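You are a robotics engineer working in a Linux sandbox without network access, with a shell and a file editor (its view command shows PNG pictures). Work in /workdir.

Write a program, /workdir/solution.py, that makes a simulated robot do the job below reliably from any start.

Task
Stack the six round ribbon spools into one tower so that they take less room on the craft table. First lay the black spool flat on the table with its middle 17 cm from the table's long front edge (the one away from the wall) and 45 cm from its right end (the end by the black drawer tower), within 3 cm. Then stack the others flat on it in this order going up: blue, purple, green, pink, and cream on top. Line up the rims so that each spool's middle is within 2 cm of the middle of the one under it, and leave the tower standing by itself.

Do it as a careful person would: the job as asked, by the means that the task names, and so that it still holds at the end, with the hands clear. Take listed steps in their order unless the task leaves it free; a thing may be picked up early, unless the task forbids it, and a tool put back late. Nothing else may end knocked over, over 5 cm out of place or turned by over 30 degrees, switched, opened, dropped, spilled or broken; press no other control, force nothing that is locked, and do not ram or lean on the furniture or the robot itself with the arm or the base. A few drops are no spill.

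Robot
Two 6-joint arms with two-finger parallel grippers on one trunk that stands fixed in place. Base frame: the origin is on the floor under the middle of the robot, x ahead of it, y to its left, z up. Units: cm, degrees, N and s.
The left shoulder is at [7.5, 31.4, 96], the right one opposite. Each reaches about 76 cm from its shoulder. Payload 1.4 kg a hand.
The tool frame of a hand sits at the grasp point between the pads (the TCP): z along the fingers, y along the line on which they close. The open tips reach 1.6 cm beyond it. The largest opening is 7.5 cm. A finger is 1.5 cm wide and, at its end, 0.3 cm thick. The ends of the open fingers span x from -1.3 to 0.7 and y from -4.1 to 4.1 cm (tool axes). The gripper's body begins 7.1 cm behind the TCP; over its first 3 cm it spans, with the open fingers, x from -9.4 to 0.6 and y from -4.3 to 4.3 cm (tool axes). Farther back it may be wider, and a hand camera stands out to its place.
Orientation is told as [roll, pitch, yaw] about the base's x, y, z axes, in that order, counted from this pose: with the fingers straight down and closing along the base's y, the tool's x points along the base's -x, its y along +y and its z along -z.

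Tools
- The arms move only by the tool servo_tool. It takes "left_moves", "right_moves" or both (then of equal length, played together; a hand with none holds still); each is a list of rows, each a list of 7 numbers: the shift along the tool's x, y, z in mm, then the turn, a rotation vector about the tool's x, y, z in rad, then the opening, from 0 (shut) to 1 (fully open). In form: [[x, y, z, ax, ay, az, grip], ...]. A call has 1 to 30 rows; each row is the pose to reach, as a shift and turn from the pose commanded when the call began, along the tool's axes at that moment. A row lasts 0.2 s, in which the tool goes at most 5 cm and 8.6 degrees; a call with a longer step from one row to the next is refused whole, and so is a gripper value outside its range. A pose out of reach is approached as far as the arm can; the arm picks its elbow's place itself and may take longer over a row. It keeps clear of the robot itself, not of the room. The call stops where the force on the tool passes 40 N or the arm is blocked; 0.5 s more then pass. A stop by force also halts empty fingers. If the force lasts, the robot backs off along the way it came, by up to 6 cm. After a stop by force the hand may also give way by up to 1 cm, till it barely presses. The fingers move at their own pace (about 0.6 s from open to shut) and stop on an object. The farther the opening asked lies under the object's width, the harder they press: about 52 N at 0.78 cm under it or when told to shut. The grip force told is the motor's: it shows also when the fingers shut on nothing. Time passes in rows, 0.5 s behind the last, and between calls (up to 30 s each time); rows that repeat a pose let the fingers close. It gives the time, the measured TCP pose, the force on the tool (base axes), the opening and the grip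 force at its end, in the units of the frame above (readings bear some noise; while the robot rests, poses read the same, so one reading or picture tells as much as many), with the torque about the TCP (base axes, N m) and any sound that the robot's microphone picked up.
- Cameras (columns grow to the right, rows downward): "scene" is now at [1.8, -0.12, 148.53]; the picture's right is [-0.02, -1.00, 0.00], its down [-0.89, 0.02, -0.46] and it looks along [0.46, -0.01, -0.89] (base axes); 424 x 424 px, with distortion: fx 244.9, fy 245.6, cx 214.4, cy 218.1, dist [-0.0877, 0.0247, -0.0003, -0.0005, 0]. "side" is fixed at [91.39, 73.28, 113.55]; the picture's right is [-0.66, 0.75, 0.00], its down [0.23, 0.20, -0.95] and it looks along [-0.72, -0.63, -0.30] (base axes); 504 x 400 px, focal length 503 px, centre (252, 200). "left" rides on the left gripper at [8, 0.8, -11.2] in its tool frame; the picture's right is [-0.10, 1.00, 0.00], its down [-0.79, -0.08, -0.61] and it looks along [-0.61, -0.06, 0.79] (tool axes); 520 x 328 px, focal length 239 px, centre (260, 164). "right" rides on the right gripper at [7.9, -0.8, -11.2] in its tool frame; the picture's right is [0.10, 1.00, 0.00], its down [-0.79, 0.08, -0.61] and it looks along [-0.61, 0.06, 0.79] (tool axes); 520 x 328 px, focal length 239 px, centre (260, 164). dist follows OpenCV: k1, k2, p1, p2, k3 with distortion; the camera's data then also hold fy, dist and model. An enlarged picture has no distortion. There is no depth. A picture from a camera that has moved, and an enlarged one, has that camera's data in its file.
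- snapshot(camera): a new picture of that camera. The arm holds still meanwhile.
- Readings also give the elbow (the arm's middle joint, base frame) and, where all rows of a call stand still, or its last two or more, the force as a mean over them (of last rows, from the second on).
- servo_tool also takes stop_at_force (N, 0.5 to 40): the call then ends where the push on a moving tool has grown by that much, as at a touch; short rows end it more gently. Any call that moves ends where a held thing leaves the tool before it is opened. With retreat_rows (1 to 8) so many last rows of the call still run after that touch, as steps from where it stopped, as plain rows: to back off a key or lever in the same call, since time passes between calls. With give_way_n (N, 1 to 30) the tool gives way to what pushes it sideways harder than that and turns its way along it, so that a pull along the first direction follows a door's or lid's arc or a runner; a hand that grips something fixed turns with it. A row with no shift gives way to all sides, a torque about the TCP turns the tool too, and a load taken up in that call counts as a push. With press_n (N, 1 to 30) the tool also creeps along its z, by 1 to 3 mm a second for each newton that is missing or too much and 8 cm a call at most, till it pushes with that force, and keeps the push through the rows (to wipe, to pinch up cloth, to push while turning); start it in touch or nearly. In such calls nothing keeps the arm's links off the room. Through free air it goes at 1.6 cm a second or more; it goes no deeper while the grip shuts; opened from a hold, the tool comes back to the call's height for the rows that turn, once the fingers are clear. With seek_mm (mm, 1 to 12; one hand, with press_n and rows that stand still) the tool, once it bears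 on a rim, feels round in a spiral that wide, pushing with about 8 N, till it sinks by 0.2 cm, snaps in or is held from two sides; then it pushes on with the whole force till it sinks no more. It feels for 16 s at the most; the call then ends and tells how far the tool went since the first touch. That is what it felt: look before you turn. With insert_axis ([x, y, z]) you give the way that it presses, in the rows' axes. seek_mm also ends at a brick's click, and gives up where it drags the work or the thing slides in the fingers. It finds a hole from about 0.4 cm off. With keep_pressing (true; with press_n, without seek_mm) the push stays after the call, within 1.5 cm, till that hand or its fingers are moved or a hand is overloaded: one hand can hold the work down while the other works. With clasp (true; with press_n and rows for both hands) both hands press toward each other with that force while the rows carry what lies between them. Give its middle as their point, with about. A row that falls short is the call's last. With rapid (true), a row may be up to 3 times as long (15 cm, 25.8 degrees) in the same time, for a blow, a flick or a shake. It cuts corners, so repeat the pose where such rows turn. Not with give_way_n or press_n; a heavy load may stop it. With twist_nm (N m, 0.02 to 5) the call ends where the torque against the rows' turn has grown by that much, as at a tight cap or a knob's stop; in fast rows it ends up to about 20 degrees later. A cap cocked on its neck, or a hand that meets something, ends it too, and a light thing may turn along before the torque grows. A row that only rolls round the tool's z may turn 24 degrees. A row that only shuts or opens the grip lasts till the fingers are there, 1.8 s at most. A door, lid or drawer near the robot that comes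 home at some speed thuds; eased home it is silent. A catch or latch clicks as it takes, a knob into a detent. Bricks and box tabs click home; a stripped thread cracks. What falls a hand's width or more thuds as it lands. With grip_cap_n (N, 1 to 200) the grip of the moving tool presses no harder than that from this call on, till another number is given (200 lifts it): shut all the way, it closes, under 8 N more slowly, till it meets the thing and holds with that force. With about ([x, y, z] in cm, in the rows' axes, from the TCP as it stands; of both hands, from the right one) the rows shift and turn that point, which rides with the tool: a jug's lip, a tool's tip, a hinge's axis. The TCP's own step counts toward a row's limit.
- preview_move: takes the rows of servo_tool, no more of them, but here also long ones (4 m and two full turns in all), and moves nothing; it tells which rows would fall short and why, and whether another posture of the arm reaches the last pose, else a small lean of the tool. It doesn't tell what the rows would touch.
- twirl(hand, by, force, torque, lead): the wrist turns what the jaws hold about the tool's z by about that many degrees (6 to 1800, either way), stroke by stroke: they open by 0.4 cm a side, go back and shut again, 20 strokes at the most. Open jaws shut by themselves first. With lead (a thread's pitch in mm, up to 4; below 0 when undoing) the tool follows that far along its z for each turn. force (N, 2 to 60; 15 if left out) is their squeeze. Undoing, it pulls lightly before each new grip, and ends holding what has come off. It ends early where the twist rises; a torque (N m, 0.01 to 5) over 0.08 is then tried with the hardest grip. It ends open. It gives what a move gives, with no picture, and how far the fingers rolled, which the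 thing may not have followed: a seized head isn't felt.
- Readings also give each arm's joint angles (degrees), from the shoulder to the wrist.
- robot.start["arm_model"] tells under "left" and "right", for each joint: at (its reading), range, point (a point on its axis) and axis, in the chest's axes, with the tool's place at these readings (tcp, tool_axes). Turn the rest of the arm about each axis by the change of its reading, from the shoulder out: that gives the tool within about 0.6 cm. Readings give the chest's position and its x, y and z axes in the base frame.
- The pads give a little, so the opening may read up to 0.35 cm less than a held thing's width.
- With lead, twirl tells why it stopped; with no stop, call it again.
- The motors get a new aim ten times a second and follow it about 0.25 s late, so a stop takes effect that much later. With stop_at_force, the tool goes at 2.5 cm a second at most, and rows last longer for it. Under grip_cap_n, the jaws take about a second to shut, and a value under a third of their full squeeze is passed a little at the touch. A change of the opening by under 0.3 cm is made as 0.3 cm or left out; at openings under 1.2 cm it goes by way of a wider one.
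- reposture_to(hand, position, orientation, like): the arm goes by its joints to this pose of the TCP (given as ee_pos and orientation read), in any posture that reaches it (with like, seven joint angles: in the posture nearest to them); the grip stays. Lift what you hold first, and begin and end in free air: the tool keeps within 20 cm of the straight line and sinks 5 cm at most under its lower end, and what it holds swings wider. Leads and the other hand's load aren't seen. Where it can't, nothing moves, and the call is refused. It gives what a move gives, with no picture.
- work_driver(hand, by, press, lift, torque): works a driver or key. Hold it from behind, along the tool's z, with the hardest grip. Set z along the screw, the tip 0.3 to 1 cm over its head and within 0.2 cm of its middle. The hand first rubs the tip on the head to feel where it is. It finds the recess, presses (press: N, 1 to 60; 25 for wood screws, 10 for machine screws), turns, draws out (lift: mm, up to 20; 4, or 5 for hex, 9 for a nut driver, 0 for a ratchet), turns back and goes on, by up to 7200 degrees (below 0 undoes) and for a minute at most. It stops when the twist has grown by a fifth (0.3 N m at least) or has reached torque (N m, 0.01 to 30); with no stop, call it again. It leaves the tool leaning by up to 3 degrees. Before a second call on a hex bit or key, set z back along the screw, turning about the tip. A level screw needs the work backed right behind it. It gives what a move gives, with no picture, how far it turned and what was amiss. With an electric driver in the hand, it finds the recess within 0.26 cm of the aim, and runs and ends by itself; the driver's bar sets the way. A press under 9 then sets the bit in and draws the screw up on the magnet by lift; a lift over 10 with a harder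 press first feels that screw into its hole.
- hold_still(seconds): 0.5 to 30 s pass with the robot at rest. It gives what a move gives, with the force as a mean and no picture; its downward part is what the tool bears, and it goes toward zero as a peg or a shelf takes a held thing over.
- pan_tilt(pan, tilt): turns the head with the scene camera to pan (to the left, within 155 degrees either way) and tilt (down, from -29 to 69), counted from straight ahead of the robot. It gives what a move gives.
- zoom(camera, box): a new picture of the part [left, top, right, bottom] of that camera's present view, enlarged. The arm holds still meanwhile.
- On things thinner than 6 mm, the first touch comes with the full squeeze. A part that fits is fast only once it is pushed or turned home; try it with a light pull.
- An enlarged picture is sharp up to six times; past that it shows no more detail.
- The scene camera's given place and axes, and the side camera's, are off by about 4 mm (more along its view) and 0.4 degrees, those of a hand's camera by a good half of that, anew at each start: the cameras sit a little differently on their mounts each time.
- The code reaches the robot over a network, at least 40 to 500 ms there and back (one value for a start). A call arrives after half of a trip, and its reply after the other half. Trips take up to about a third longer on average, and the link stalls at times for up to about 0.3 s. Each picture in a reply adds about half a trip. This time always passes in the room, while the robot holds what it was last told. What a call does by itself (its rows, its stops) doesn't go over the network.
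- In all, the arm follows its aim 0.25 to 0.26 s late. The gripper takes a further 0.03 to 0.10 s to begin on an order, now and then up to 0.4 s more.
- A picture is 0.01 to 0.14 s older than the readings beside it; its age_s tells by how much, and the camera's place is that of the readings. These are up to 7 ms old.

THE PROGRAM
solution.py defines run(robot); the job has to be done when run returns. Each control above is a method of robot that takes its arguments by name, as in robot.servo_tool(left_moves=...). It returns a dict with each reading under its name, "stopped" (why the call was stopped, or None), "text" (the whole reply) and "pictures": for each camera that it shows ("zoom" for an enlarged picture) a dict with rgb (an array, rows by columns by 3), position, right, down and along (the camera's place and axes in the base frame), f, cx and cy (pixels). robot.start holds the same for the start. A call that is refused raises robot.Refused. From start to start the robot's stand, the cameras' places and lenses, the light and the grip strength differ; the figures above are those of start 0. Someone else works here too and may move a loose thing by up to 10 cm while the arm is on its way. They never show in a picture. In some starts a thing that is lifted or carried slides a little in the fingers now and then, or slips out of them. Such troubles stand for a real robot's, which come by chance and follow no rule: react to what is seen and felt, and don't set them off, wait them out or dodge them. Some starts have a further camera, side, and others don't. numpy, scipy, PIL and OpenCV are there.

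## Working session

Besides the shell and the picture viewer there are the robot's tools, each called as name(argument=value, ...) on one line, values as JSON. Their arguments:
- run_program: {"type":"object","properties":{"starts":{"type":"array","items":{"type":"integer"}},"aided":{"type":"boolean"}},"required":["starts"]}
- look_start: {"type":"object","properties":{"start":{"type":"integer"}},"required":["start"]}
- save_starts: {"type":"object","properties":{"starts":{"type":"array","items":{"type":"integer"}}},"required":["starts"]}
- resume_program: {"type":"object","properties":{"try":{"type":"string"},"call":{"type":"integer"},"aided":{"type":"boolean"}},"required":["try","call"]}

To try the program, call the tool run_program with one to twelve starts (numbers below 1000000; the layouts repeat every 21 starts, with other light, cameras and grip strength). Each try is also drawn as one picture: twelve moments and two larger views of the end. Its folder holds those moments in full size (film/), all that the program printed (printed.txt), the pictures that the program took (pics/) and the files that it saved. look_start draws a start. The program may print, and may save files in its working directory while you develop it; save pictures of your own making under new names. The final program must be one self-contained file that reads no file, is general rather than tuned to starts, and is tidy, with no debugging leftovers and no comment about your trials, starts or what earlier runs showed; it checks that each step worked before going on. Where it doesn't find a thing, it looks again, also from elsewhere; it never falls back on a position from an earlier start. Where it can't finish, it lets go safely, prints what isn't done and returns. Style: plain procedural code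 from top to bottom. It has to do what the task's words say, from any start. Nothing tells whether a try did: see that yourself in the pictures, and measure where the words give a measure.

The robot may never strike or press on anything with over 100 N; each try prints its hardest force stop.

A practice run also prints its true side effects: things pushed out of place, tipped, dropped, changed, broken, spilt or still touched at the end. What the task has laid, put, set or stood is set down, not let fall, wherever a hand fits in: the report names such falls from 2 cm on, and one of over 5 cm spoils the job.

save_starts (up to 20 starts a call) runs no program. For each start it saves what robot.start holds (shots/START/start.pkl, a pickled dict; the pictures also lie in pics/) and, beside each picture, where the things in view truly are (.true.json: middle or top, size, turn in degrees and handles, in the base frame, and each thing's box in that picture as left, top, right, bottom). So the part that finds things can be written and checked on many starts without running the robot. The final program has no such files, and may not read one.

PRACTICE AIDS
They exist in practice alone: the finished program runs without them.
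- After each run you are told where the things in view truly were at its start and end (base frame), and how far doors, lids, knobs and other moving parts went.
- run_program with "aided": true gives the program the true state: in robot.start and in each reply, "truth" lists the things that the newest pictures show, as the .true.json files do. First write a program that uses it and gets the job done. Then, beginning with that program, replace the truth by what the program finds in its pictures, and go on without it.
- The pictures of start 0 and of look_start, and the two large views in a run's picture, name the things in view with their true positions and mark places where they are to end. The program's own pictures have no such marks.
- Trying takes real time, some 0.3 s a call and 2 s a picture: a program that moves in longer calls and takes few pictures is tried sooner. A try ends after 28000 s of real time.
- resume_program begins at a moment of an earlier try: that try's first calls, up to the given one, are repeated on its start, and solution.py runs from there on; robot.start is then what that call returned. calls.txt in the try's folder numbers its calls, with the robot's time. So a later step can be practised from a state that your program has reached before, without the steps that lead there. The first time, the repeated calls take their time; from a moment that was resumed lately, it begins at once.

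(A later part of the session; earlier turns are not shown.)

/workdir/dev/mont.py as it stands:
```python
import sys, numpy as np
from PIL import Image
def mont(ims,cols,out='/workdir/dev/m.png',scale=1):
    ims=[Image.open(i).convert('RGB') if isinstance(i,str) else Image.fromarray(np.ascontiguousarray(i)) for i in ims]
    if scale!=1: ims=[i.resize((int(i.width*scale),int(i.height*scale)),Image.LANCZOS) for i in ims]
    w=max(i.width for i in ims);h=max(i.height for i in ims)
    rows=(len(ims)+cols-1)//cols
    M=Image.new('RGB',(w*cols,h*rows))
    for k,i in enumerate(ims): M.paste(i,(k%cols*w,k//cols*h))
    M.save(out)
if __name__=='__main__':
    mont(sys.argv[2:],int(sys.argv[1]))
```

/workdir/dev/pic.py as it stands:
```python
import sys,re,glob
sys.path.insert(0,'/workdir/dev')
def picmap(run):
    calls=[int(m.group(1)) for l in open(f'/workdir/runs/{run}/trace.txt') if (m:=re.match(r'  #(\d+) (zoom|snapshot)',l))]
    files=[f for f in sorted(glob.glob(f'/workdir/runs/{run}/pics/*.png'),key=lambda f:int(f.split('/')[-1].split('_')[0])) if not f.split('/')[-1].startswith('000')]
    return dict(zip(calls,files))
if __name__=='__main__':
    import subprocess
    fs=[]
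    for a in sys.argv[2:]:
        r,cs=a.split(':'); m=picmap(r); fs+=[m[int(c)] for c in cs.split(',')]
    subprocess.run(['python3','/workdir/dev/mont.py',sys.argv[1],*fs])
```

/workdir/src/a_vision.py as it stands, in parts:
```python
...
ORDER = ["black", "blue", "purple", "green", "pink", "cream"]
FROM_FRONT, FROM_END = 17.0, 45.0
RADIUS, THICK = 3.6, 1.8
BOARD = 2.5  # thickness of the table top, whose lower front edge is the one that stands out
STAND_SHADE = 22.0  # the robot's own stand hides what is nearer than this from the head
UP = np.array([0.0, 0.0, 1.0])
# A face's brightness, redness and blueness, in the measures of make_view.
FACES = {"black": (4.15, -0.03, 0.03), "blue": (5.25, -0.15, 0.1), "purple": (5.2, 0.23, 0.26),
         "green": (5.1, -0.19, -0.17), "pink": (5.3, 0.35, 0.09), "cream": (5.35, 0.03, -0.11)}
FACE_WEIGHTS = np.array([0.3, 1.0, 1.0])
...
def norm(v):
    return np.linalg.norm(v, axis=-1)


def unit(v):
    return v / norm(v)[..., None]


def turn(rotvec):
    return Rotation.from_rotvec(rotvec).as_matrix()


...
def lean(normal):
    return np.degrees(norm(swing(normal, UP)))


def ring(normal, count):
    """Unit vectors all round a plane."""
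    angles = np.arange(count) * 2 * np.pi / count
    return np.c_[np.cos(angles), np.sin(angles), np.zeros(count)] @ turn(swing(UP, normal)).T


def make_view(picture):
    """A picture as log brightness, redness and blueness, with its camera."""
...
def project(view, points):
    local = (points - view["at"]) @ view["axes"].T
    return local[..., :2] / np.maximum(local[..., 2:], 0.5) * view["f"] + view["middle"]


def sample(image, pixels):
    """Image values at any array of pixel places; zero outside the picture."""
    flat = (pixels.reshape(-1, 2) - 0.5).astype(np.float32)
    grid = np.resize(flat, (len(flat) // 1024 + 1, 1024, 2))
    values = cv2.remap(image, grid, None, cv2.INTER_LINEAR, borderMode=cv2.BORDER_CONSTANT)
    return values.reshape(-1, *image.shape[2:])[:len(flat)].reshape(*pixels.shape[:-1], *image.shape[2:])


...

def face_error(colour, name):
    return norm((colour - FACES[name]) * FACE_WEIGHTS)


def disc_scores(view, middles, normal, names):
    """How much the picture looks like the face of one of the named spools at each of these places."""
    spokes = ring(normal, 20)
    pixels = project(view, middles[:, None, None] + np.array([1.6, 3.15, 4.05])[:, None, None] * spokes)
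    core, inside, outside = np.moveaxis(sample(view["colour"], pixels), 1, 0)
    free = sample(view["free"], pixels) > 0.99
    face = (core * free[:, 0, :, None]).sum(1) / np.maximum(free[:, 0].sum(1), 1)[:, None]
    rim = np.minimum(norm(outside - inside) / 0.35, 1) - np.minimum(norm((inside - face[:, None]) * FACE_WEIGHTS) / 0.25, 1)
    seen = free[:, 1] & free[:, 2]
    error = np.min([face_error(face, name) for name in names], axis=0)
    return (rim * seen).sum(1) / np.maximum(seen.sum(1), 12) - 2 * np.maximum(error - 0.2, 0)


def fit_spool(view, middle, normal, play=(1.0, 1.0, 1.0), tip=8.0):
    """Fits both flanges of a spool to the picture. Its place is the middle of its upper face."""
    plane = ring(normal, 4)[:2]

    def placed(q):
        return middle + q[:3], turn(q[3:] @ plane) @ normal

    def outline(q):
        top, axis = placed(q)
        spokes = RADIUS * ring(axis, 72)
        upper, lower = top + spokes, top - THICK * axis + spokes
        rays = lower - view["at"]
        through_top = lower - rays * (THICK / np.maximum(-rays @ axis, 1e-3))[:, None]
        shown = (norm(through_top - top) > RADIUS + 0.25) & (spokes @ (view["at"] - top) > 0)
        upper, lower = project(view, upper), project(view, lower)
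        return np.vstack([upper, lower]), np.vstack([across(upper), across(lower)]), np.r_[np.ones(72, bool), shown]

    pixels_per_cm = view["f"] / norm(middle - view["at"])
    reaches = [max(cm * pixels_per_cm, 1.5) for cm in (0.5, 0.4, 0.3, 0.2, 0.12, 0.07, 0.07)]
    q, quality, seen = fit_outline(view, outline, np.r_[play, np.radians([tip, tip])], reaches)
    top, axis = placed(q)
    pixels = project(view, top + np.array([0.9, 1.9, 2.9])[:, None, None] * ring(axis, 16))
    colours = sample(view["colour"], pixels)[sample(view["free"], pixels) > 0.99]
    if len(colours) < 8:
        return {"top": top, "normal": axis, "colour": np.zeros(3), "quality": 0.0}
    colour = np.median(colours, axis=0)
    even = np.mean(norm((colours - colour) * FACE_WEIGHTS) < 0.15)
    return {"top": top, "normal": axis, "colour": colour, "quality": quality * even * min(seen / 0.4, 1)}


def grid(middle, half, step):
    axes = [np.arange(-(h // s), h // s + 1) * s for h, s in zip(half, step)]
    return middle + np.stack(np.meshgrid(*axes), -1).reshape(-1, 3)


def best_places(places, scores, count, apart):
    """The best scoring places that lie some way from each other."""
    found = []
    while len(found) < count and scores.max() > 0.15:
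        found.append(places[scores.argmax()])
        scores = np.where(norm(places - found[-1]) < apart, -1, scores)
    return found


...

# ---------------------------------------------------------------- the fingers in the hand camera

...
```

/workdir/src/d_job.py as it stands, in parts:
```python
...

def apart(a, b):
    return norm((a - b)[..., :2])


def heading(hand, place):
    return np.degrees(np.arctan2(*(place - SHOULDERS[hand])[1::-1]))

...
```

View /workdir/dev/m.png

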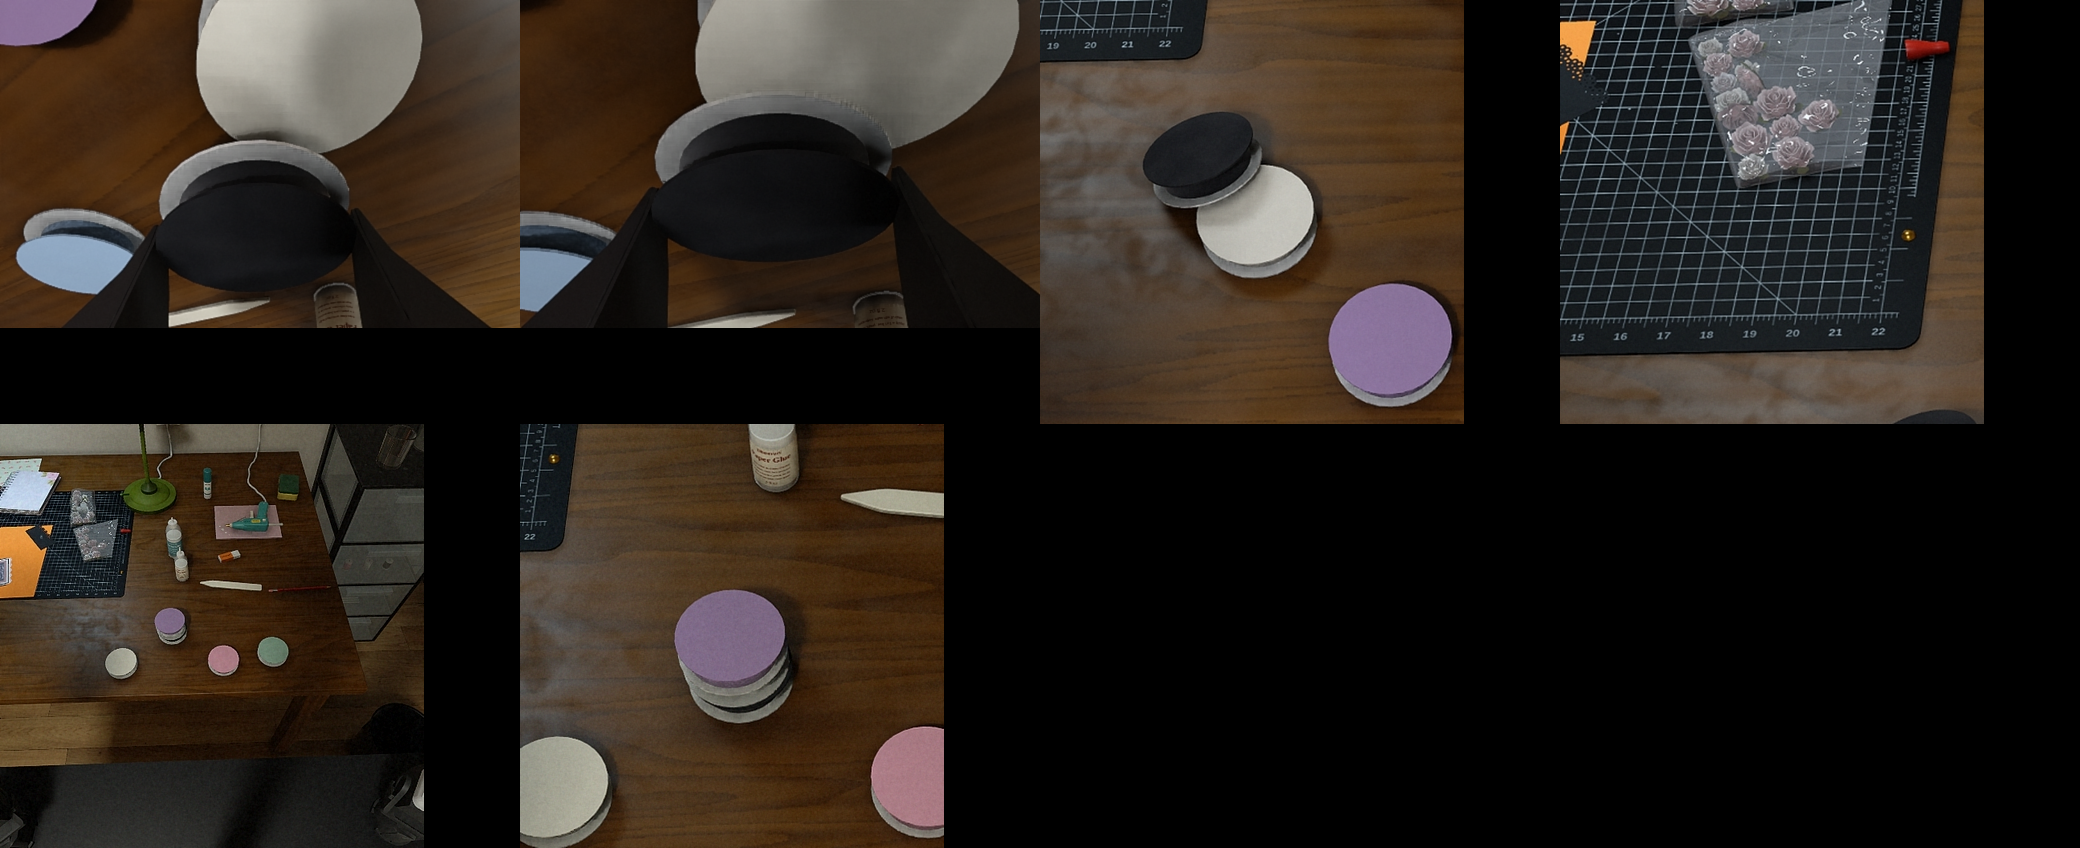

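```bash
cd /workdir; cat > dev/finds.py <<'E'
import sys,glob,pickle,re
import numpy as np, cv2
sys.path.insert(0,'/workdir/dev')
from pic import picmap
exec(open('/workdir/src/a_vision.py').read(),globals())
np.set_printoptions(precision=2, suppress=True, linewidth=200)
def load(pat):
    for d in sorted(glob.glob(pat)):
        run=d.split('/')[-1]; pm=picmap(run)
        for r in pickle.load(open(d+'/finds.pkl','rb')):
            r['run']=run; r['file']=pm[r['call']]; yield r
def view_of(r):
    rgb=cv2.imread(r['file'])[...,::-1]; v=r['view']
    w=make_view({'rgb':rgb,'f':v['f'],'cx':v['middle'][0],'cy':v['middle'][1],'position':v['at'],'right':v['axes'][0],'down':v['axes'][1],'along':v['axes'][2]})
    w['free']=np.unpackbits(v['free'])[:rgb.shape[0]*rgb.shape[1]].reshape(rgb.shape[:2]).astype(np.float32)
    return w
E
python3 - <<'E'
import sys; sys.path.insert(0,'/workdir/dev')
from finds import *
R=list(load('/workdir/runs/010*'))
for n in ORDER:
    C=np.array([r['res']['colour'] for r in R if r['res'] and r['args'][0]==n]); Q=np.array([r['res']['quality'] for r in R if r['res'] and r['args'][0]==n])
    print(n,len(C),'med',np.median(C,0),'min',C.min(0),'max',C.max(0),'err max %.2f'%face_error(C,n).max(),'q',np.percentile(Q,[0,5,50]))
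for r in R:
    if not r['res']:
        v=view_of(r); a=r['args']; f=fit_spool(v,a[1],a[2],tip=a[4])
        print(r['run'],r['call'],a[0],'q %.2f'%f['quality'],f['colour'],'err %.2f'%face_error(f['colour'],a[0]),f['top']-a[1])
E
python3 - <<'E'
import re,glob
import numpy as np
np.set_printoptions(precision=2, suppress=True, linewidth=200)
f=lambda s:np.array([float(x) for x in s.split()])
Z=[];res=[]
for d in sorted(glob.glob('/workdir/runs/009*')+glob.glob('/workdir/runs/010*')):
    T=open(d+'/trace.txt').read()
    for m in re.finditer(r'<pick = <top.*?tool \[(.*?)\] n \[(.*?)\]>\n(.*?)<put',T,re.S):
        t0,n0=f(m.group(1)),f(m.group(2))
        S=[(f(a),f(b)) for a,b in re.findall(r'sight_spool\(\) = <top.*?tool \[(.*?)\] n \[(.*?)\]',m.group(3))]
        S=[(t,n) for t,n in S if t[2]<2]
        for t,n in S:
            if np.linalg.norm((t-t0)[[0,2]])>0.3 or np.linalg.norm(n-n0)>0.08: print(d[14:],t0,t,n0,n)
    zs=np.array([f(m)[2] for m in re.findall(r'close_look\(\) = <top \[(.*?)\]',T)]); b=np.median(zs[:6]); k=(zs-b)/1.8; res+=list((k-k.round())*1.8)
    Z+=[(float(m.group(2).split(',')[2]),d[14:],m.group(1)) for m in re.finditer(r'#(\d+) [\d.]+ [lr] .*?F=\[(.*?)\]',T)]
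print('level resid',np.percentile(res,[0,1,5,50,95,99,100]))
Z.sort(); print(np.percentile([z[0] for z in Z],[0,1,50,90,99])); print([z for z in Z if z[0]>4.4])
E
```

```text
black 82 med [ 3.81 -0.    0.02] min [ 3.57 -0.08 -0.06] max [4.13 0.09 0.07] err max 0.19 q [0.76 0.78 0.88]
blue 78 med [ 4.9  -0.15  0.1 ] min [ 4.48 -0.21  0.04] max [ 5.26 -0.08  0.15] err max 0.23 q [0.6  0.68 0.88]
purple 77 med [4.78 0.26 0.28] min [4.39 0.2  0.2 ] max [5.11 0.36 0.34] err max 0.25 q [0.56 0.71 0.85]
green 75 med [ 4.68 -0.19 -0.2 ] min [ 4.17 -0.26 -0.3 ] max [ 5.25 -0.11 -0.11] err max 0.29 q [0.52 0.62 0.83]
pink 71 med [4.96 0.42 0.08] min [4.47 0.34 0.03] max [5.31 0.53 0.14] err max 0.29 q [0.64 0.72 0.81]
cream 65 med [ 5.05  0.05 -0.13] min [ 4.71 -0.02 -0.2 ] max [ 5.4   0.13 -0.07] err max 0.21 q [0.73 0.74 0.91]
010_start13 146 pink q 0.82 [5.16 0.4  0.04] err 0.08 [ 0.08 -0.15  0.17]
010_start16 66 purple q 0.02 [ 4.16  0.43 -0.48] err 0.82 [-0.1   0.07  0.13]
010_start2 61 purple q 0.02 [4.04 0.36 0.01] err 0.45 [-0.08 -0.2  -0.08]
010_start2 105 green q 0.41 [ 4.53 -0.17 -0.24] err 0.19 [ 0.13 -0.18 -0.06]
010_start8 35 black q 0.72 [ 3.59 -0.01  0.05] err 0.17 [ 0.03 -0.03  0.03]
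010_start2 [-0.14  0.1   0.21] [-0.19  0.04 -0.02] [-0.59 -0.   -0.81] [-0.52  0.01 -0.85]
level resid [-0.41 -0.38 -0.21  0.01  0.18  0.26  0.34]
[-5.1  -4.35  1.    2.36  3.65]
[(4.5, '010_start10', '30'), (4.9, '010_start8', '31'), (6.3, '010_start8', '32'), (8.7, '010_start8', '33'), (9.0, '010_start8', '34'), (14.1, '010_start8', '36'), (17.9, '010_start8', '37'), (18.4, '010_start8', '39'), (19.1, '010_start8', '38')]
```

```bash
cd /workdir; python3 - <<'E'
p='/workdir/src/a_vision.py'; s=open(p).read()
s=s.replace('''BOARD = 2.5  # thickness of the table top, whose lower front edge is the one that stands out
''','''USUAL_TABLE = 75.0  # height at which the first search begins; the spools' size then tells the true one
EDGE_DROP = 1.6  # how far under the table top the line of its front edge shows
''')
s=s.replace('''FACES = {"black": (4.15, -0.03, 0.03), "blue": (5.25, -0.15, 0.1), "purple": (5.2, 0.23, 0.26),
         "green": (5.1, -0.19, -0.17), "pink": (5.3, 0.35, 0.09), "cream": (5.35, 0.03, -0.11)}''','''FACES = {"black": (3.95, -0.02, 0.03), "blue": (5.05, -0.15, 0.1), "purple": (5.0, 0.24, 0.27),
         "green": (4.9, -0.19, -0.18), "pink": (5.1, 0.38, 0.09), "cream": (5.2, 0.04, -0.12)}''')
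s=s.replace('''def unit(v):''','''def apart(a, b):
    """The level distance between places."""
    return norm((a - b)[..., :2])


def unit(v):''')
s=s.replace('''def face_error(colour, name):
    return norm((colour - FACES[name]) * FACE_WEIGHTS)
''','''ANY_LEAN = [UP] + [turn(np.radians(angle) * axis) @ UP for angle in (20, 40) for axis in ring(UP, 10)]


def face_error(colour, names):
    return np.min([norm((colour - FACES[name]) * FACE_WEIGHTS) for name in names], axis=0)
''')
s=s.replace('''    error = np.min([face_error(face, name) for name in names], axis=0)
    return (rim * seen).sum(1) / np.maximum(seen.sum(1), 12) - 2 * np.maximum(error - 0.2, 0)''','''    return (rim * seen).sum(1) / np.maximum(seen.sum(1), 12) - 2 * np.maximum(face_error(face, names) - 0.2, 0)''')
s=s.replace("even = np.mean(norm((colours - colour) * FACE_WEIGHTS) < 0.15)","even = np.mean(norm((colours - colour) * [0.15, 1, 1]) < 0.15)")
old=s[s.index('def best_places'):s.index('# ---------------------------------------------------------------- the fingers')]
new='''def guess_spools(view, names, places, normals, count, spacing):
    """The likeliest places and normals for a face of one of the named spools."""
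    guesses = []
    for normal in normals if len(places) else []:
        scores = disc_scores(view, places, normal, names)
        for _ in range(count):
            guesses.append((scores.max(), places[scores.argmax()], normal))
            scores = np.where(norm(places - places[scores.argmax()]) < spacing, -1, scores)
    return [guess[1:] for guess in sorted(guesses, key=lambda guess: -guess[0])[:count] if guess[0] > 0.1]


def find_spool(view, names, places, normals, tip=8.0):
    """One of the named spools at one of these places, or None."""
    guesses = [(places.mean(0), normals[0])] + guess_spools(view, names, places, normals, 4 + len(normals) // 4, 0.9)
    fits = [fit_spool(view, *guess, tip=tip) for guess in guesses]
    fits = [fit for fit in fits if fit["quality"] > 0.5
            and face_error(fit["colour"], names) < min(face_error(fit["colour"], ORDER) + 0.07, 0.35)]
    return max(fits, key=lambda fit: fit["quality"], default=None)


'''
s=s.replace(old,new)
open(p,'w').write(s)
E
python3 - <<'E'
import sys,time; sys.path.insert(0,'/workdir/dev')
from finds import *
R=list(load('/workdir/runs/010*')); Q=[];t=time.time()
for r in R:
    v=view_of(r); a=r['args']; f=find_spool(v,[a[0]],grid(a[1],a[3],(0.3,0.3,0.5)),[a[2]],a[4])
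    o=r['res']
    if f: Q.append(f['quality'])
    if bool(f)!=bool(o) or (f and (norm(f['top']-o['top'])>0.12 or lean(f['normal'])>lean(o['normal'])+1.5)): print(r['run'],r['call'],a[0],f and (f['top'],round(lean(f['normal']),1),round(f['quality'],2)),o and (o['top'],round(lean(o['normal']),1),round(o['quality'],2)))
print(np.percentile(Q,[0,1,5,50]),(time.time()-t)/len(R))
E
```

```text
010_start12 127 pink (array([51.47, 12.64, 87.86]), np.float64(1.7), np.float64(0.86)) (array([51.33, 12.75, 88.02]), np.float64(0.2), np.float64(0.72))
010_start13 102 green (array([44.9 ,  8.45, 83.77]), np.float64(0.2), np.float64(0.77)) (array([45.  ,  8.39, 83.7 ]), np.float64(0.5), np.float64(0.74))
010_start13 146 pink (array([44.46,  8.69, 84.52]), np.float64(0.1), np.float64(0.82)) None
010_start14 82 green (array([ 43.11, -16.81,  77.14]), np.float64(1.0), np.float64(0.78)) (array([ 43.26, -16.73,  77.03]), np.float64(1.4), np.float64(0.7))
010_start16 66 purple (array([40.18,  4.08, 78.48]), np.float64(3.6), np.float64(0.5)) None
010_start17 58 purple (array([38.38,  5.59, 77.86]), np.float64(0.6), np.float64(0.94)) (array([38.47,  5.5 , 77.76]), np.float64(0.1), np.float64(0.92))
010_start17 103 green (array([49.91,  7.37, 84.46]), np.float64(0.2), np.float64(0.7)) (array([50.08,  7.26, 84.37]), np.float64(0.5), np.float64(0.68))
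010_start18 47 blue (array([50.49,  8.25, 81.89]), np.float64(1.2), np.float64(0.76)) (array([50.38,  8.29, 81.95]), np.float64(0.9), np.float64(0.65))
010_start2 105 green (array([ 43.96, -16.94,  76.43]), np.float64(2.0), np.float64(0.75)) None
010_start8 35 black (array([50.47,  7.07, 79.14]), np.float64(4.4), np.float64(0.73)) None
010_start9 102 green (array([49.99, 11.58, 87.18]), np.float64(0.4), np.float64(0.78)) (array([49.88, 11.67, 87.25]), np.float64(0.1), np.float64(0.7))
010_start9 143 cream (array([40.74, 24.03, 76.8 ]), np.float64(1.0), np.float64(0.89)) (array([40.83, 24.  , 76.71]), np.float64(0.7), np.float64(0.89))
[0.5  0.7  0.76 0.89] 0.126444457645711
```

```bash
cd /workdir; sed -i 's/if fit\["quality"\] > 0.5$/if fit["quality"] > 0.56/' src/a_vision.py; grep -n '0.56' src/a_vision.py
cat > src/b_survey.py <<'E'


# ---------------------------------------------------------------- the table in a wide picture

def coloured_places(view, names, height):
    """The places at one height over the table that show the colour of one of the named spools."""
    places = grid(np.r_[WORK_AREA, height], (27, 48, 0), (0.35, 0.35, 1))
    return places[face_error(sample(view["colour"], project(view, places)), names) < 0.3]


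def find_flat_spools(view, table):
    """Every level spool whose face shows, by name. Their directions are good, their distances are not."""
    fits = [fit_spool(view, *guess, (0.7, 0.7, 0.7)) for height in table + THICK * np.array([1, 3, 5])
            for guess in guess_spools(view, ORDER, coloured_places(view, ORDER, height), [UP], 9, 2.5)]
    found = []
    for fit in sorted(fits, key=lambda fit: -fit["quality"]):
        angles = [norm(unit(fit["top"] - view["at"]) - unit(other["top"] - view["at"])) for other in found]
        if fit["quality"] > 0.6 and min(angles, default=1) > 0.03:
            found.append(fit)
    errors = np.array([[face_error(fit["colour"], [name]) + 0.3 * (1 - fit["quality"]) for name in ORDER] for fit in found])
    pairs = zip(*linear_sum_assignment(np.minimum(errors, 0.4).reshape(-1, len(ORDER))))
    return {ORDER[j]: found[i] for i, j in pairs if errors[i, j] < 0.4}


def edge_strength(view, starts, along, outward, length):
    """The colour step across straight lines that begin at these points, averaged piece by piece."""
    line = starts[:, None] + np.linspace(1, length, 60)[:, None] * along
    sides = []
    for sign in (1, -1):
        pixels = project(view, line + sign * np.array([0.3, 0.55, 0.8])[:, None, None, None] * outward)
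        sides.append((sample(view["colour"], pixels).mean(0), sample(view["free"], pixels).min(0) > 0.99))
    step = (sides[0][0] - sides[1][0]) * (sides[0][1] & sides[1][1])[..., None]
    return np.tanh(norm(step.reshape(len(starts), 10, 6, 3).mean(2) * [0.2, 1, 1]) / 0.2).mean(1)


def find_goal(view, table, spools):
    """The tower's place and the table's axes, from its front edge and right end; None if these don't show."""
    tops = np.array([[*spool["top"][:2], table] for spool in spools.values()])
    middle = tops.mean(0)
    candidates = []
    for angle in np.radians(np.arange(-20, 20.1, 0.5)):
        axes = turn(angle * UP).T
        inward, leftward, _ = axes
        depths = np.arange(((tops - middle) @ inward).min() - 2, STAND_SHADE - middle[0], -0.2)
        widths = np.arange(((tops - middle) @ leftward).min() - 2, -65, -0.2)
        if len(depths) == 0 or len(widths) == 0:
            continue
        start = middle - EDGE_DROP * UP - 25 * leftward
        front = edge_strength(view, start + depths[:, None] * inward, leftward, -inward, 55)
        on_front = middle + depths[front.argmax()] * inward
        end = edge_strength(view, on_front + widths[:, None] * leftward, inward, -leftward, 45)
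        corner = on_front + widths[end.argmax()] * leftward
        candidates.append((front.max(), end.max(), corner + FROM_FRONT * inward + FROM_END * leftward, axes))
    front, end, goal, axes = max(candidates, key=lambda c: c[0] + c[1], default=(0, 0, None, None))
    return (goal, axes) if min(front, end) > 0.45 else (None, None)


def find_bare_spots(view, goal, axes):
    """Places between the tower's row and the front edge where the picture shows nothing on the table."""
    spots = goal + grid(np.array([-4.0, 0.0, 0.0]), (7.5, 33, 0), (2.5, 3, 1)) @ axes
    patch = grid(np.zeros(3), (5, 5, 0), (0.5, 0.5, 1))
    colours = sample(view["colour"], project(view, spots[:, None] + patch[norm(patch) <= 5]))
    return spots[norm((colours - np.median(colours, axis=1, keepdims=True)) * FACE_WEIGHTS).max(1) < 0.42]
E
python3 - <<'E'
p='/workdir/src/a_vision.py'; s=open(p).read()
s=s.replace('''EDGE_DROP = 1.6''','''WORK_AREA = np.array([47.0, 0.0])  # the middle of what both arms reach
EDGE_DROP = 1.6''')
open(p,'w').write(s)
E
cat > dev/t3.py <<'E'
import sys,json,glob,re,time; sys.path.insert(0,'/workdir/dev')
from finds import *
exec(open('/workdir/src/a_vision.py').read()+open('/workdir/src/b_survey.py').read())
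from mont import mont
def pic(f):
    j=json.load(open(f[:-3]+'json')); return j
def hv(f):
    j=pic(f); j=dict(j); j['rgb']=cv2.imread(f)[...,::-1]; return make_view(j)
if __name__=='__main__':
    ims=[]
    for run in ['010_start18','010_start8','010_start12','010_start13','009_start6','009_start2']:
        pm=picmap(run); f=pm[5]; v=hv(f)
        sp=find_flat_spools(v,75); g,ax=find_goal(v,75,sp); S=find_bare_spots(v,g,ax)
        im=cv2.resize(cv2.imread(f),None,fx=1.5,fy=1.5)
        for p in project(v,S): cv2.circle(im,tuple((p*1.5).astype(int)),2,(0,255,0),-1)
        print(run,len(sp),g,len(S)); fn=f'/tmp/b{len(ims)}.png'; cv2.imwrite(fn,im[150:480]); ims.append(fn)
    import subprocess; subprocess.run(['python3','/workdir/dev/mont.py','3',*ims])
E
cat runs/010_start18/pics/006_zoom.json | head -c 600; python3 dev/t3.py
```

```text
203:    fits = [fit for fit in fits if fit["quality"] > 0.56
{"position": [2.35, -0.23, 149.08], "right": [-0.034, -0.9994, 0.0], "down": [-0.8479, 0.0288, -0.5293], "along": [0.529, -0.018, -0.8484], "f": 349.4, "cx": 210.6, "cy": 209.4, "age_s": 0.026}010_start18 6 [48.97  7.95 75.  ] 55
010_start8 6 [49.38  7.27 75.  ] 61
010_start12 6 [49.92 11.24 75.  ] 61
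010_start13 6 [44.5   8.13 75.  ] 56
009_start6 6 [49.46 13.25 75.  ] 61
009_start2 6 [51.57  7.6  75.  ] 65
```

```bash
cd /workdir; ls -la . src dev; cat dev/build.sh; cat src/a_vision.py
```

```text
.:
total 72
drwxr-xr-x  8 agent agent  4096 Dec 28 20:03 .
drwxr-xr-x 22 root  root   4096 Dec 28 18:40 ..
drwxr-xr-x  2 agent agent  4096 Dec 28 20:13 dev
drwxr-xr-x  2 agent agent  4096 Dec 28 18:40 pics
drwxr-xr-x 46 agent agent  4096 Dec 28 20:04 runs
drwxr-xr-x 42 agent agent  4096 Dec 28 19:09 shots
-rw-r--r--  1 agent agent 37397 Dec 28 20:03 solution.py
drwxr-xr-x  2 agent agent  4096 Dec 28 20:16 src
drwxr-xr-x  3 agent agent  4096 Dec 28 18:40 start0

dev:
total 1984
drwxr-xr-x 2 agent agent    4096 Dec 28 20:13 .
drwxr-xr-x 8 agent agent    4096 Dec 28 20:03 ..
-rw-r--r-- 1 agent agent    1958 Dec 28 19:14 an1.py
-rw-r--r-- 1 agent agent    2997 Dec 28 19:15 an2.py
-rw-r--r-- 1 agent agent    1091 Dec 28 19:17 an3.py
-rw-r--r-- 1 agent agent     660 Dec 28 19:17 an4.py
-rw-r--r-- 1 agent agent    1225 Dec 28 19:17 an5.py
-rw-r--r-- 1 agent agent    3194 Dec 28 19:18 an6.py
-rw-r--r-- 1 agent agent     397 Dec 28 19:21 an7.py
-rw-r--r-- 1 agent agent     833 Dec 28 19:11 base.py
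-rwxr-xr-x 1 agent agent     212 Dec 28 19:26 build.sh
-rw-r--r-- 1 agent agent    5016 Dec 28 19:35 d_job_proto.py
-rw-r--r-- 1 agent agent    1255 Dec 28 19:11 exp1.py
-rw-r--r-- 1 agent agent    1368 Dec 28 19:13 exp2.py
-rw-r--r-- 1 agent agent     538 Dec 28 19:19 exp3.py
-rw-r--r-- 1 agent agent     791 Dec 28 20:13 finds.py
-rw-r--r-- 1 agent agent    1075 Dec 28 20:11 goal.py
-rw-r--r-- 1 agent agent    3293 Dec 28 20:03 harness.py
-rw-r--r-- 1 agent agent 1441150 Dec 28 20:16 m.png
-rw-r--r-- 1 agent agent  472659 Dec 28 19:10 m2.png
-rw-r--r-- 1 agent agent     596 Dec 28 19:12 mont.py
-rw-r--r-- 1 agent agent     629 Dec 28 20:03 pic.py
-rw-r--r-- 1 agent agent     989 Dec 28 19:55 sum.py
-rw-r--r-- 1 agent agent     937 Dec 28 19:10 summ.py
-rw-r--r-- 1 agent agent    1597 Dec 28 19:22 t1.py
-rw-r--r-- 1 agent agent     774 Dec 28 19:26 t2.py
-rw-r--r-- 1 agent agent     939 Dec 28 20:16 t3.py
-rw-r--r-- 1 agent agent     714 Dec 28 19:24 t4.py
-rwxr-xr-x 1 agent agent     180 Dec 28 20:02 tr.sh

src:
total 44
drwxr-xr-x 2 agent agent  4096 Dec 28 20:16 .
drwxr-xr-x 8 agent agent  4096 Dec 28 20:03 ..
-rw-r--r-- 1 agent agent 12198 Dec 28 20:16 a_vision.py
-rw-r--r-- 1 agent agent  3760 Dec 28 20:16 b_survey.py
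-rw-r--r-- 1 agent agent  8098 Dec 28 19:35 c_arm.py
-rw-r--r-- 1 agent agent 11315 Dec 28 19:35 d_job.py
#!/bin/sh
cd /workdir; cat src/a_vision.py src/b_survey.py src/c_arm.py src/d_job.py > solution.py
[ "$1" = final ] || cat dev/harness.py $1 >> solution.py
python3 -m py_compile solution.py && rm -rf __pycache__
"""Stack six ribbon spools into one tower on the craft table.

The head camera finds the table's corner and the spools and checks the tower after every step.
A spool is barely narrower than the open jaws, so the hand camera guides each grasp: the fingers
go down behind the spool's middle and slide forward around it. Lengths are in cm, in the base frame.
"""
import cv2
import numpy as np
from scipy.optimize import linear_sum_assignment
from scipy.spatial.transform import Rotation

ORDER = ["black", "blue", "purple", "green", "pink", "cream"]
FROM_FRONT, FROM_END = 17.0, 45.0
RADIUS, THICK = 3.6, 1.8
USUAL_TABLE = 75.0  # height at which the first search begins; the spools' size then tells the true one
WORK_AREA = np.array([47.0, 0.0])  # the middle of what both arms reach
EDGE_DROP = 1.6  # how far under the table top the line of its front edge shows
STAND_SHADE = 22.0  # the robot's own stand hides what is nearer than this from the head
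UP = np.array([0.0, 0.0, 1.0])

# A face's brightness, redness and blueness, in the measures of make_view.
FACES = {"black": (3.95, -0.02, 0.03), "blue": (5.05, -0.15, 0.1), "purple": (5.0, 0.24, 0.27),
         "green": (4.9, -0.19, -0.18), "pink": (5.1, 0.38, 0.09), "cream": (5.2, 0.04, -0.12)}
FACE_WEIGHTS = np.array([0.3, 1.0, 1.0])

# One finger's outline as the hand camera sees it, in the tool frame, y counted from the pad.
FINGER_EDGES = [np.array([[0.5, 0.36, 1.4], [0.5, 0.595, 0.16], [0.5, 0.825, -1.09], [0.5, 1.285, -2.21]]),
                np.array([[0.1, 0.0, 1.33], [-0.49, 0.0, 1.27], [-1.54, 0.0, 0.1], [-2.31, 0.0, -0.99]]),
                np.array([[0.5, 0.08, 1.58], [0.5, 0.26, 1.58]])]
FINGER_SHAPE = np.array([[0.5, 0.0, 1.65], [0.5, 0.35, 1.65], [0.5, 0.85, -1.1], [0.5, 2.5, -5.3],
                         [0.5, 2.5, -7.1], [-3.0, 2.5, -7.1], [-6.0, 0.0, -6.3], [-1.5, 0.0, 0.1], [-0.5, 0.0, 1.3]])
PALM_SHAPE = np.array([[0.5, -4.5, -6.4], [0.5, 4.5, -6.4], [-3.0, 4.5, -9.5], [-3.0, -4.5, -9.5]])


# ---------------------------------------------------------------- geometry and pictures

def norm(v):
    return np.linalg.norm(v, axis=-1)


def apart(a, b):
    """The level distance between places."""
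    return norm((a - b)[..., :2])


def unit(v):
    return v / norm(v)[..., None]


def turn(rotvec):
    return Rotation.from_rotvec(rotvec).as_matrix()


def swing(a, b):
    """The shortest rotation vector that takes the direction a to b."""
    axis = np.cross(a, b)
    return axis / max(norm(axis), 1e-9) * np.arctan2(norm(axis), a @ b)


def lean(normal):
    return np.degrees(norm(swing(normal, UP)))


def ring(normal, count):
    """Unit vectors all round a plane."""
    angles = np.arange(count) * 2 * np.pi / count
    return np.c_[np.cos(angles), np.sin(angles), np.zeros(count)] @ turn(swing(UP, normal)).T


def make_view(picture):
    """A picture as log brightness, redness and blueness, with its camera."""
    rgb = cv2.GaussianBlur(picture["rgb"].astype(np.float32), (0, 0), 0.8) + 20
    log = np.log(rgb)
    colour = np.dstack([log.mean(2), 1.3 * (log[..., 0] - log[..., 1]), 1.3 * (log[..., 2] - log[..., 1])])
    return {"rgb": rgb, "colour": colour, "free": np.ones(colour.shape[:2], np.float32), "f": picture["f"],
            "middle": np.array([picture["cx"], picture["cy"]]), "at": np.array(picture["position"], float),
            "axes": np.array([picture["right"], picture["down"], picture["along"]], float)}


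def project(view, points):
    local = (points - view["at"]) @ view["axes"].T
    return local[..., :2] / np.maximum(local[..., 2:], 0.5) * view["f"] + view["middle"]


def sample(image, pixels):
    """Image values at any array of pixel places; zero outside the picture."""
    flat = (pixels.reshape(-1, 2) - 0.5).astype(np.float32)
    grid = np.resize(flat, (len(flat) // 1024 + 1, 1024, 2))
    values = cv2.remap(image, grid, None, cv2.INTER_LINEAR, borderMode=cv2.BORDER_CONSTANT)
    return values.reshape(-1, *image.shape[2:])[:len(flat)].reshape(*pixels.shape[:-1], *image.shape[2:])


def across(pixels):
    """Unit normals of a line of pixels."""
    return unit(np.gradient(pixels, axis=0)[:, ::-1] * [1, -1] + 1e-9)


def find_edges(view, pixels, normals, reach):
    """For each outline point: the offset of the nearby edge along its normal, and a weight for it."""
    steps = np.linspace(-reach - 1, reach + 1, int(4 * reach) + 5)
    places = pixels[:, None] + normals[:, None] * steps[:, None]
    values = sample(view["rgb"], places)
    change = (values[:, 4:] - values[:, :-4]) / (values.mean(1, keepdims=True) + 1)
    change = np.hypot(change.mean(2), 1.3 * norm(change[..., ::2] - change[..., 1:2]))
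    best = (change * (1 - 0.5 * (steps[2:-2] / reach) ** 2)).argmax(1).clip(1, change.shape[1] - 2)
    before, peak, after = (change[np.arange(len(best)), best + k] for k in (-1, 0, 1))
    finer = np.clip(0.5 * (after - before) / np.maximum(2 * peak - before - after, 1e-6), -1, 1)
    offsets = steps[best + 2] + finer * (steps[1] - steps[0])
    visible = sample(view["free"], places).min(1) > 0.99
    return offsets, np.clip((peak - 0.03) / 0.08, 0, 1) * visible, visible


def fit_outline(view, outline, spread, reaches):
    """Fits the parameters of outline(q) -> (pixels, normals, used) to the picture's edges.

    The parameters are expected within spread of zero. Gives them, the share of the visible outline
    that lies on edges, and the share of the outline that is visible."""
    q = np.zeros(len(spread))
    for reach in reaches:
        pixels, normals, used = outline(q)
        offsets, weights, visible = find_edges(view, pixels, normals, reach)
        slopes = np.array([((outline(q + step)[0] - pixels) * normals).sum(1) for step in np.diag(spread) * 0.01]).T * 100
        step = np.zeros(len(q))
        for scale in reach * np.array([1.0, 0.6, 0.4, 0.3, 0.25, 0.25]):
            trust = weights * used / (1 + ((offsets - slopes @ step) / scale) ** 2) ** 2 / (reach + 1) ** 2
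            step = np.linalg.solve(slopes.T * trust @ slopes + np.eye(len(q)), slopes.T * trust @ offsets - q / spread)
        q = q + step * spread
    seen = visible & used
    on_edge = (weights * (abs(offsets - slopes @ step) < 0.6 * reach))[seen].sum()
    return q, on_edge / max(seen.sum(), 1), seen.sum() / max(used.sum(), 1)


# ---------------------------------------------------------------- finding spools

ANY_LEAN = [UP] + [turn(np.radians(angle) * axis) @ UP for angle in (20, 40) for axis in ring(UP, 10)]


def face_error(colour, names):
    return np.min([norm((colour - FACES[name]) * FACE_WEIGHTS) for name in names], axis=0)


def disc_scores(view, middles, normal, names):
    """How much the picture looks like the face of one of the named spools at each of these places."""
    spokes = ring(normal, 20)
    pixels = project(view, middles[:, None, None] + np.array([1.6, 3.15, 4.05])[:, None, None] * spokes)
    core, inside, outside = np.moveaxis(sample(view["colour"], pixels), 1, 0)
    free = sample(view["free"], pixels) > 0.99
    face = (core * free[:, 0, :, None]).sum(1) / np.maximum(free[:, 0].sum(1), 1)[:, None]
    rim = np.minimum(norm(outside - inside) / 0.35, 1) - np.minimum(norm((inside - face[:, None]) * FACE_WEIGHTS) / 0.25, 1)
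    seen = free[:, 1] & free[:, 2]
    return (rim * seen).sum(1) / np.maximum(seen.sum(1), 12) - 2 * np.maximum(face_error(face, names) - 0.2, 0)


def fit_spool(view, middle, normal, play=(1.0, 1.0, 1.0), tip=8.0):
    """Fits both flanges of a spool to the picture. Its place is the middle of its upper face."""
    plane = ring(normal, 4)[:2]

    def placed(q):
        return middle + q[:3], turn(q[3:] @ plane) @ normal

    def outline(q):
        top, axis = placed(q)
        spokes = RADIUS * ring(axis, 72)
        upper, lower = top + spokes, top - THICK * axis + spokes
        rays = lower - view["at"]
        through_top = lower - rays * (THICK / np.maximum(-rays @ axis, 1e-3))[:, None]
        shown = (norm(through_top - top) > RADIUS + 0.25) & (spokes @ (view["at"] - top) > 0)
        upper, lower = project(view, upper), project(view, lower)
        return np.vstack([upper, lower]), np.vstack([across(upper), across(lower)]), np.r_[np.ones(72, bool), shown]

    pixels_per_cm = view["f"] / norm(middle - view["at"])
    reaches = [max(cm * pixels_per_cm, 1.5) for cm in (0.5, 0.4, 0.3, 0.2, 0.12, 0.07, 0.07)]
    q, quality, seen = fit_outline(view, outline, np.r_[play, np.radians([tip, tip])], reaches)
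    top, axis = placed(q)
    pixels = project(view, top + np.array([0.9, 1.9, 2.9])[:, None, None] * ring(axis, 16))
    colours = sample(view["colour"], pixels)[sample(view["free"], pixels) > 0.99]
    if len(colours) < 8:
        return {"top": top, "normal": axis, "colour": np.zeros(3), "quality": 0.0}
    colour = np.median(colours, axis=0)
    even = np.mean(norm((colours - colour) * [0.15, 1, 1]) < 0.15)
    return {"top": top, "normal": axis, "colour": colour, "quality": quality * even * min(seen / 0.4, 1)}


def grid(middle, half, step):
    axes = [np.arange(-(h // s), h // s + 1) * s for h, s in zip(half, step)]
    return middle + np.stack(np.meshgrid(*axes), -1).reshape(-1, 3)


def guess_spools(view, names, places, normals, count, spacing):
    """The likeliest places and normals for a face of one of the named spools."""
    guesses = []
    for normal in normals if len(places) else []:
        scores = disc_scores(view, places, normal, names)
        for _ in range(count):
            guesses.append((scores.max(), places[scores.argmax()], normal))
            scores = np.where(norm(places - places[scores.argmax()]) < spacing, -1, scores)
    return [guess[1:] for guess in sorted(guesses, key=lambda guess: -guess[0])[:count] if guess[0] > 0.1]


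def find_spool(view, names, places, normals, tip=8.0):
    """One of the named spools at one of these places, or None."""
    guesses = [(places.mean(0), normals[0])] + guess_spools(view, names, places, normals, 4 + len(normals) // 4, 0.9)
    fits = [fit_spool(view, *guess, tip=tip) for guess in guesses]
    fits = [fit for fit in fits if fit["quality"] > 0.56
            and face_error(fit["colour"], names) < min(face_error(fit["colour"], ORDER) + 0.07, 0.35)]
    return max(fits, key=lambda fit: fit["quality"], default=None)


# ---------------------------------------------------------------- the fingers in the hand camera

def finger_outline(view, width):
    """Both fingers' outlines in a view whose camera is given in the tool frame."""
    lines = []
    for side in (1, -1):
        for edge in FINGER_EDGES:
            along = np.linspace(0, len(edge) - 1, 6 * len(edge) - 9)
            points = np.array([np.interp(along, np.arange(len(edge)), column) for column in edge.T]).T
            lines.append(project(view, (points + [0, width / 2, 0]) * [1, side, 1]))
    return np.vstack(lines), np.vstack([across(line) for line in lines]), np.ones(sum(map(len, lines)), bool)


def fit_mount(view, width):
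    """How far the hand camera truly sits from its given place, from the outline of the open fingers."""
    pixels, normals, _ = finger_outline(view, width)
    cm_per_pixel = norm(view["at"]) / view["f"]
    shifts = grid(np.zeros(3), (1.0, 1.0, 0), (0.06, 0.06, 1))
    moved = pixels + shifts[:, None, :2] / cm_per_pixel
    gap = normals * 0.1 / cm_per_pixel
    contrast = norm(sample(view["colour"], moved + gap) - sample(view["colour"], moved - gap))
    rough = -shifts[np.minimum(contrast, 0.4).mean(1).argmax()] @ view["axes"]
    q, quality, _ = fit_outline(view, lambda q: finger_outline({**view, "at": view["at"] + rough + q}, width),
                                np.full(3, 0.5), [max(cm / cm_per_pixel, 1.5) for cm in (0.25, 0.18, 0.12, 0.08, 0.08)])
    return rough + q, quality


def mask_fingers(view, width):
    """Marks what the gripper hides, in a view whose camera is given in the tool frame."""
    for shape in [(FINGER_SHAPE + [0, width / 2, 0]) * [1, side, 1] for side in (1, -1)] + [PALM_SHAPE]:
        corners = project(view, shape).round().astype(np.int32)
        cv2.fillPoly(view["free"], [corners], 0)
        cv2.polylines(view["free"], [corners], True, 0, int(view["f"] / 80))
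```

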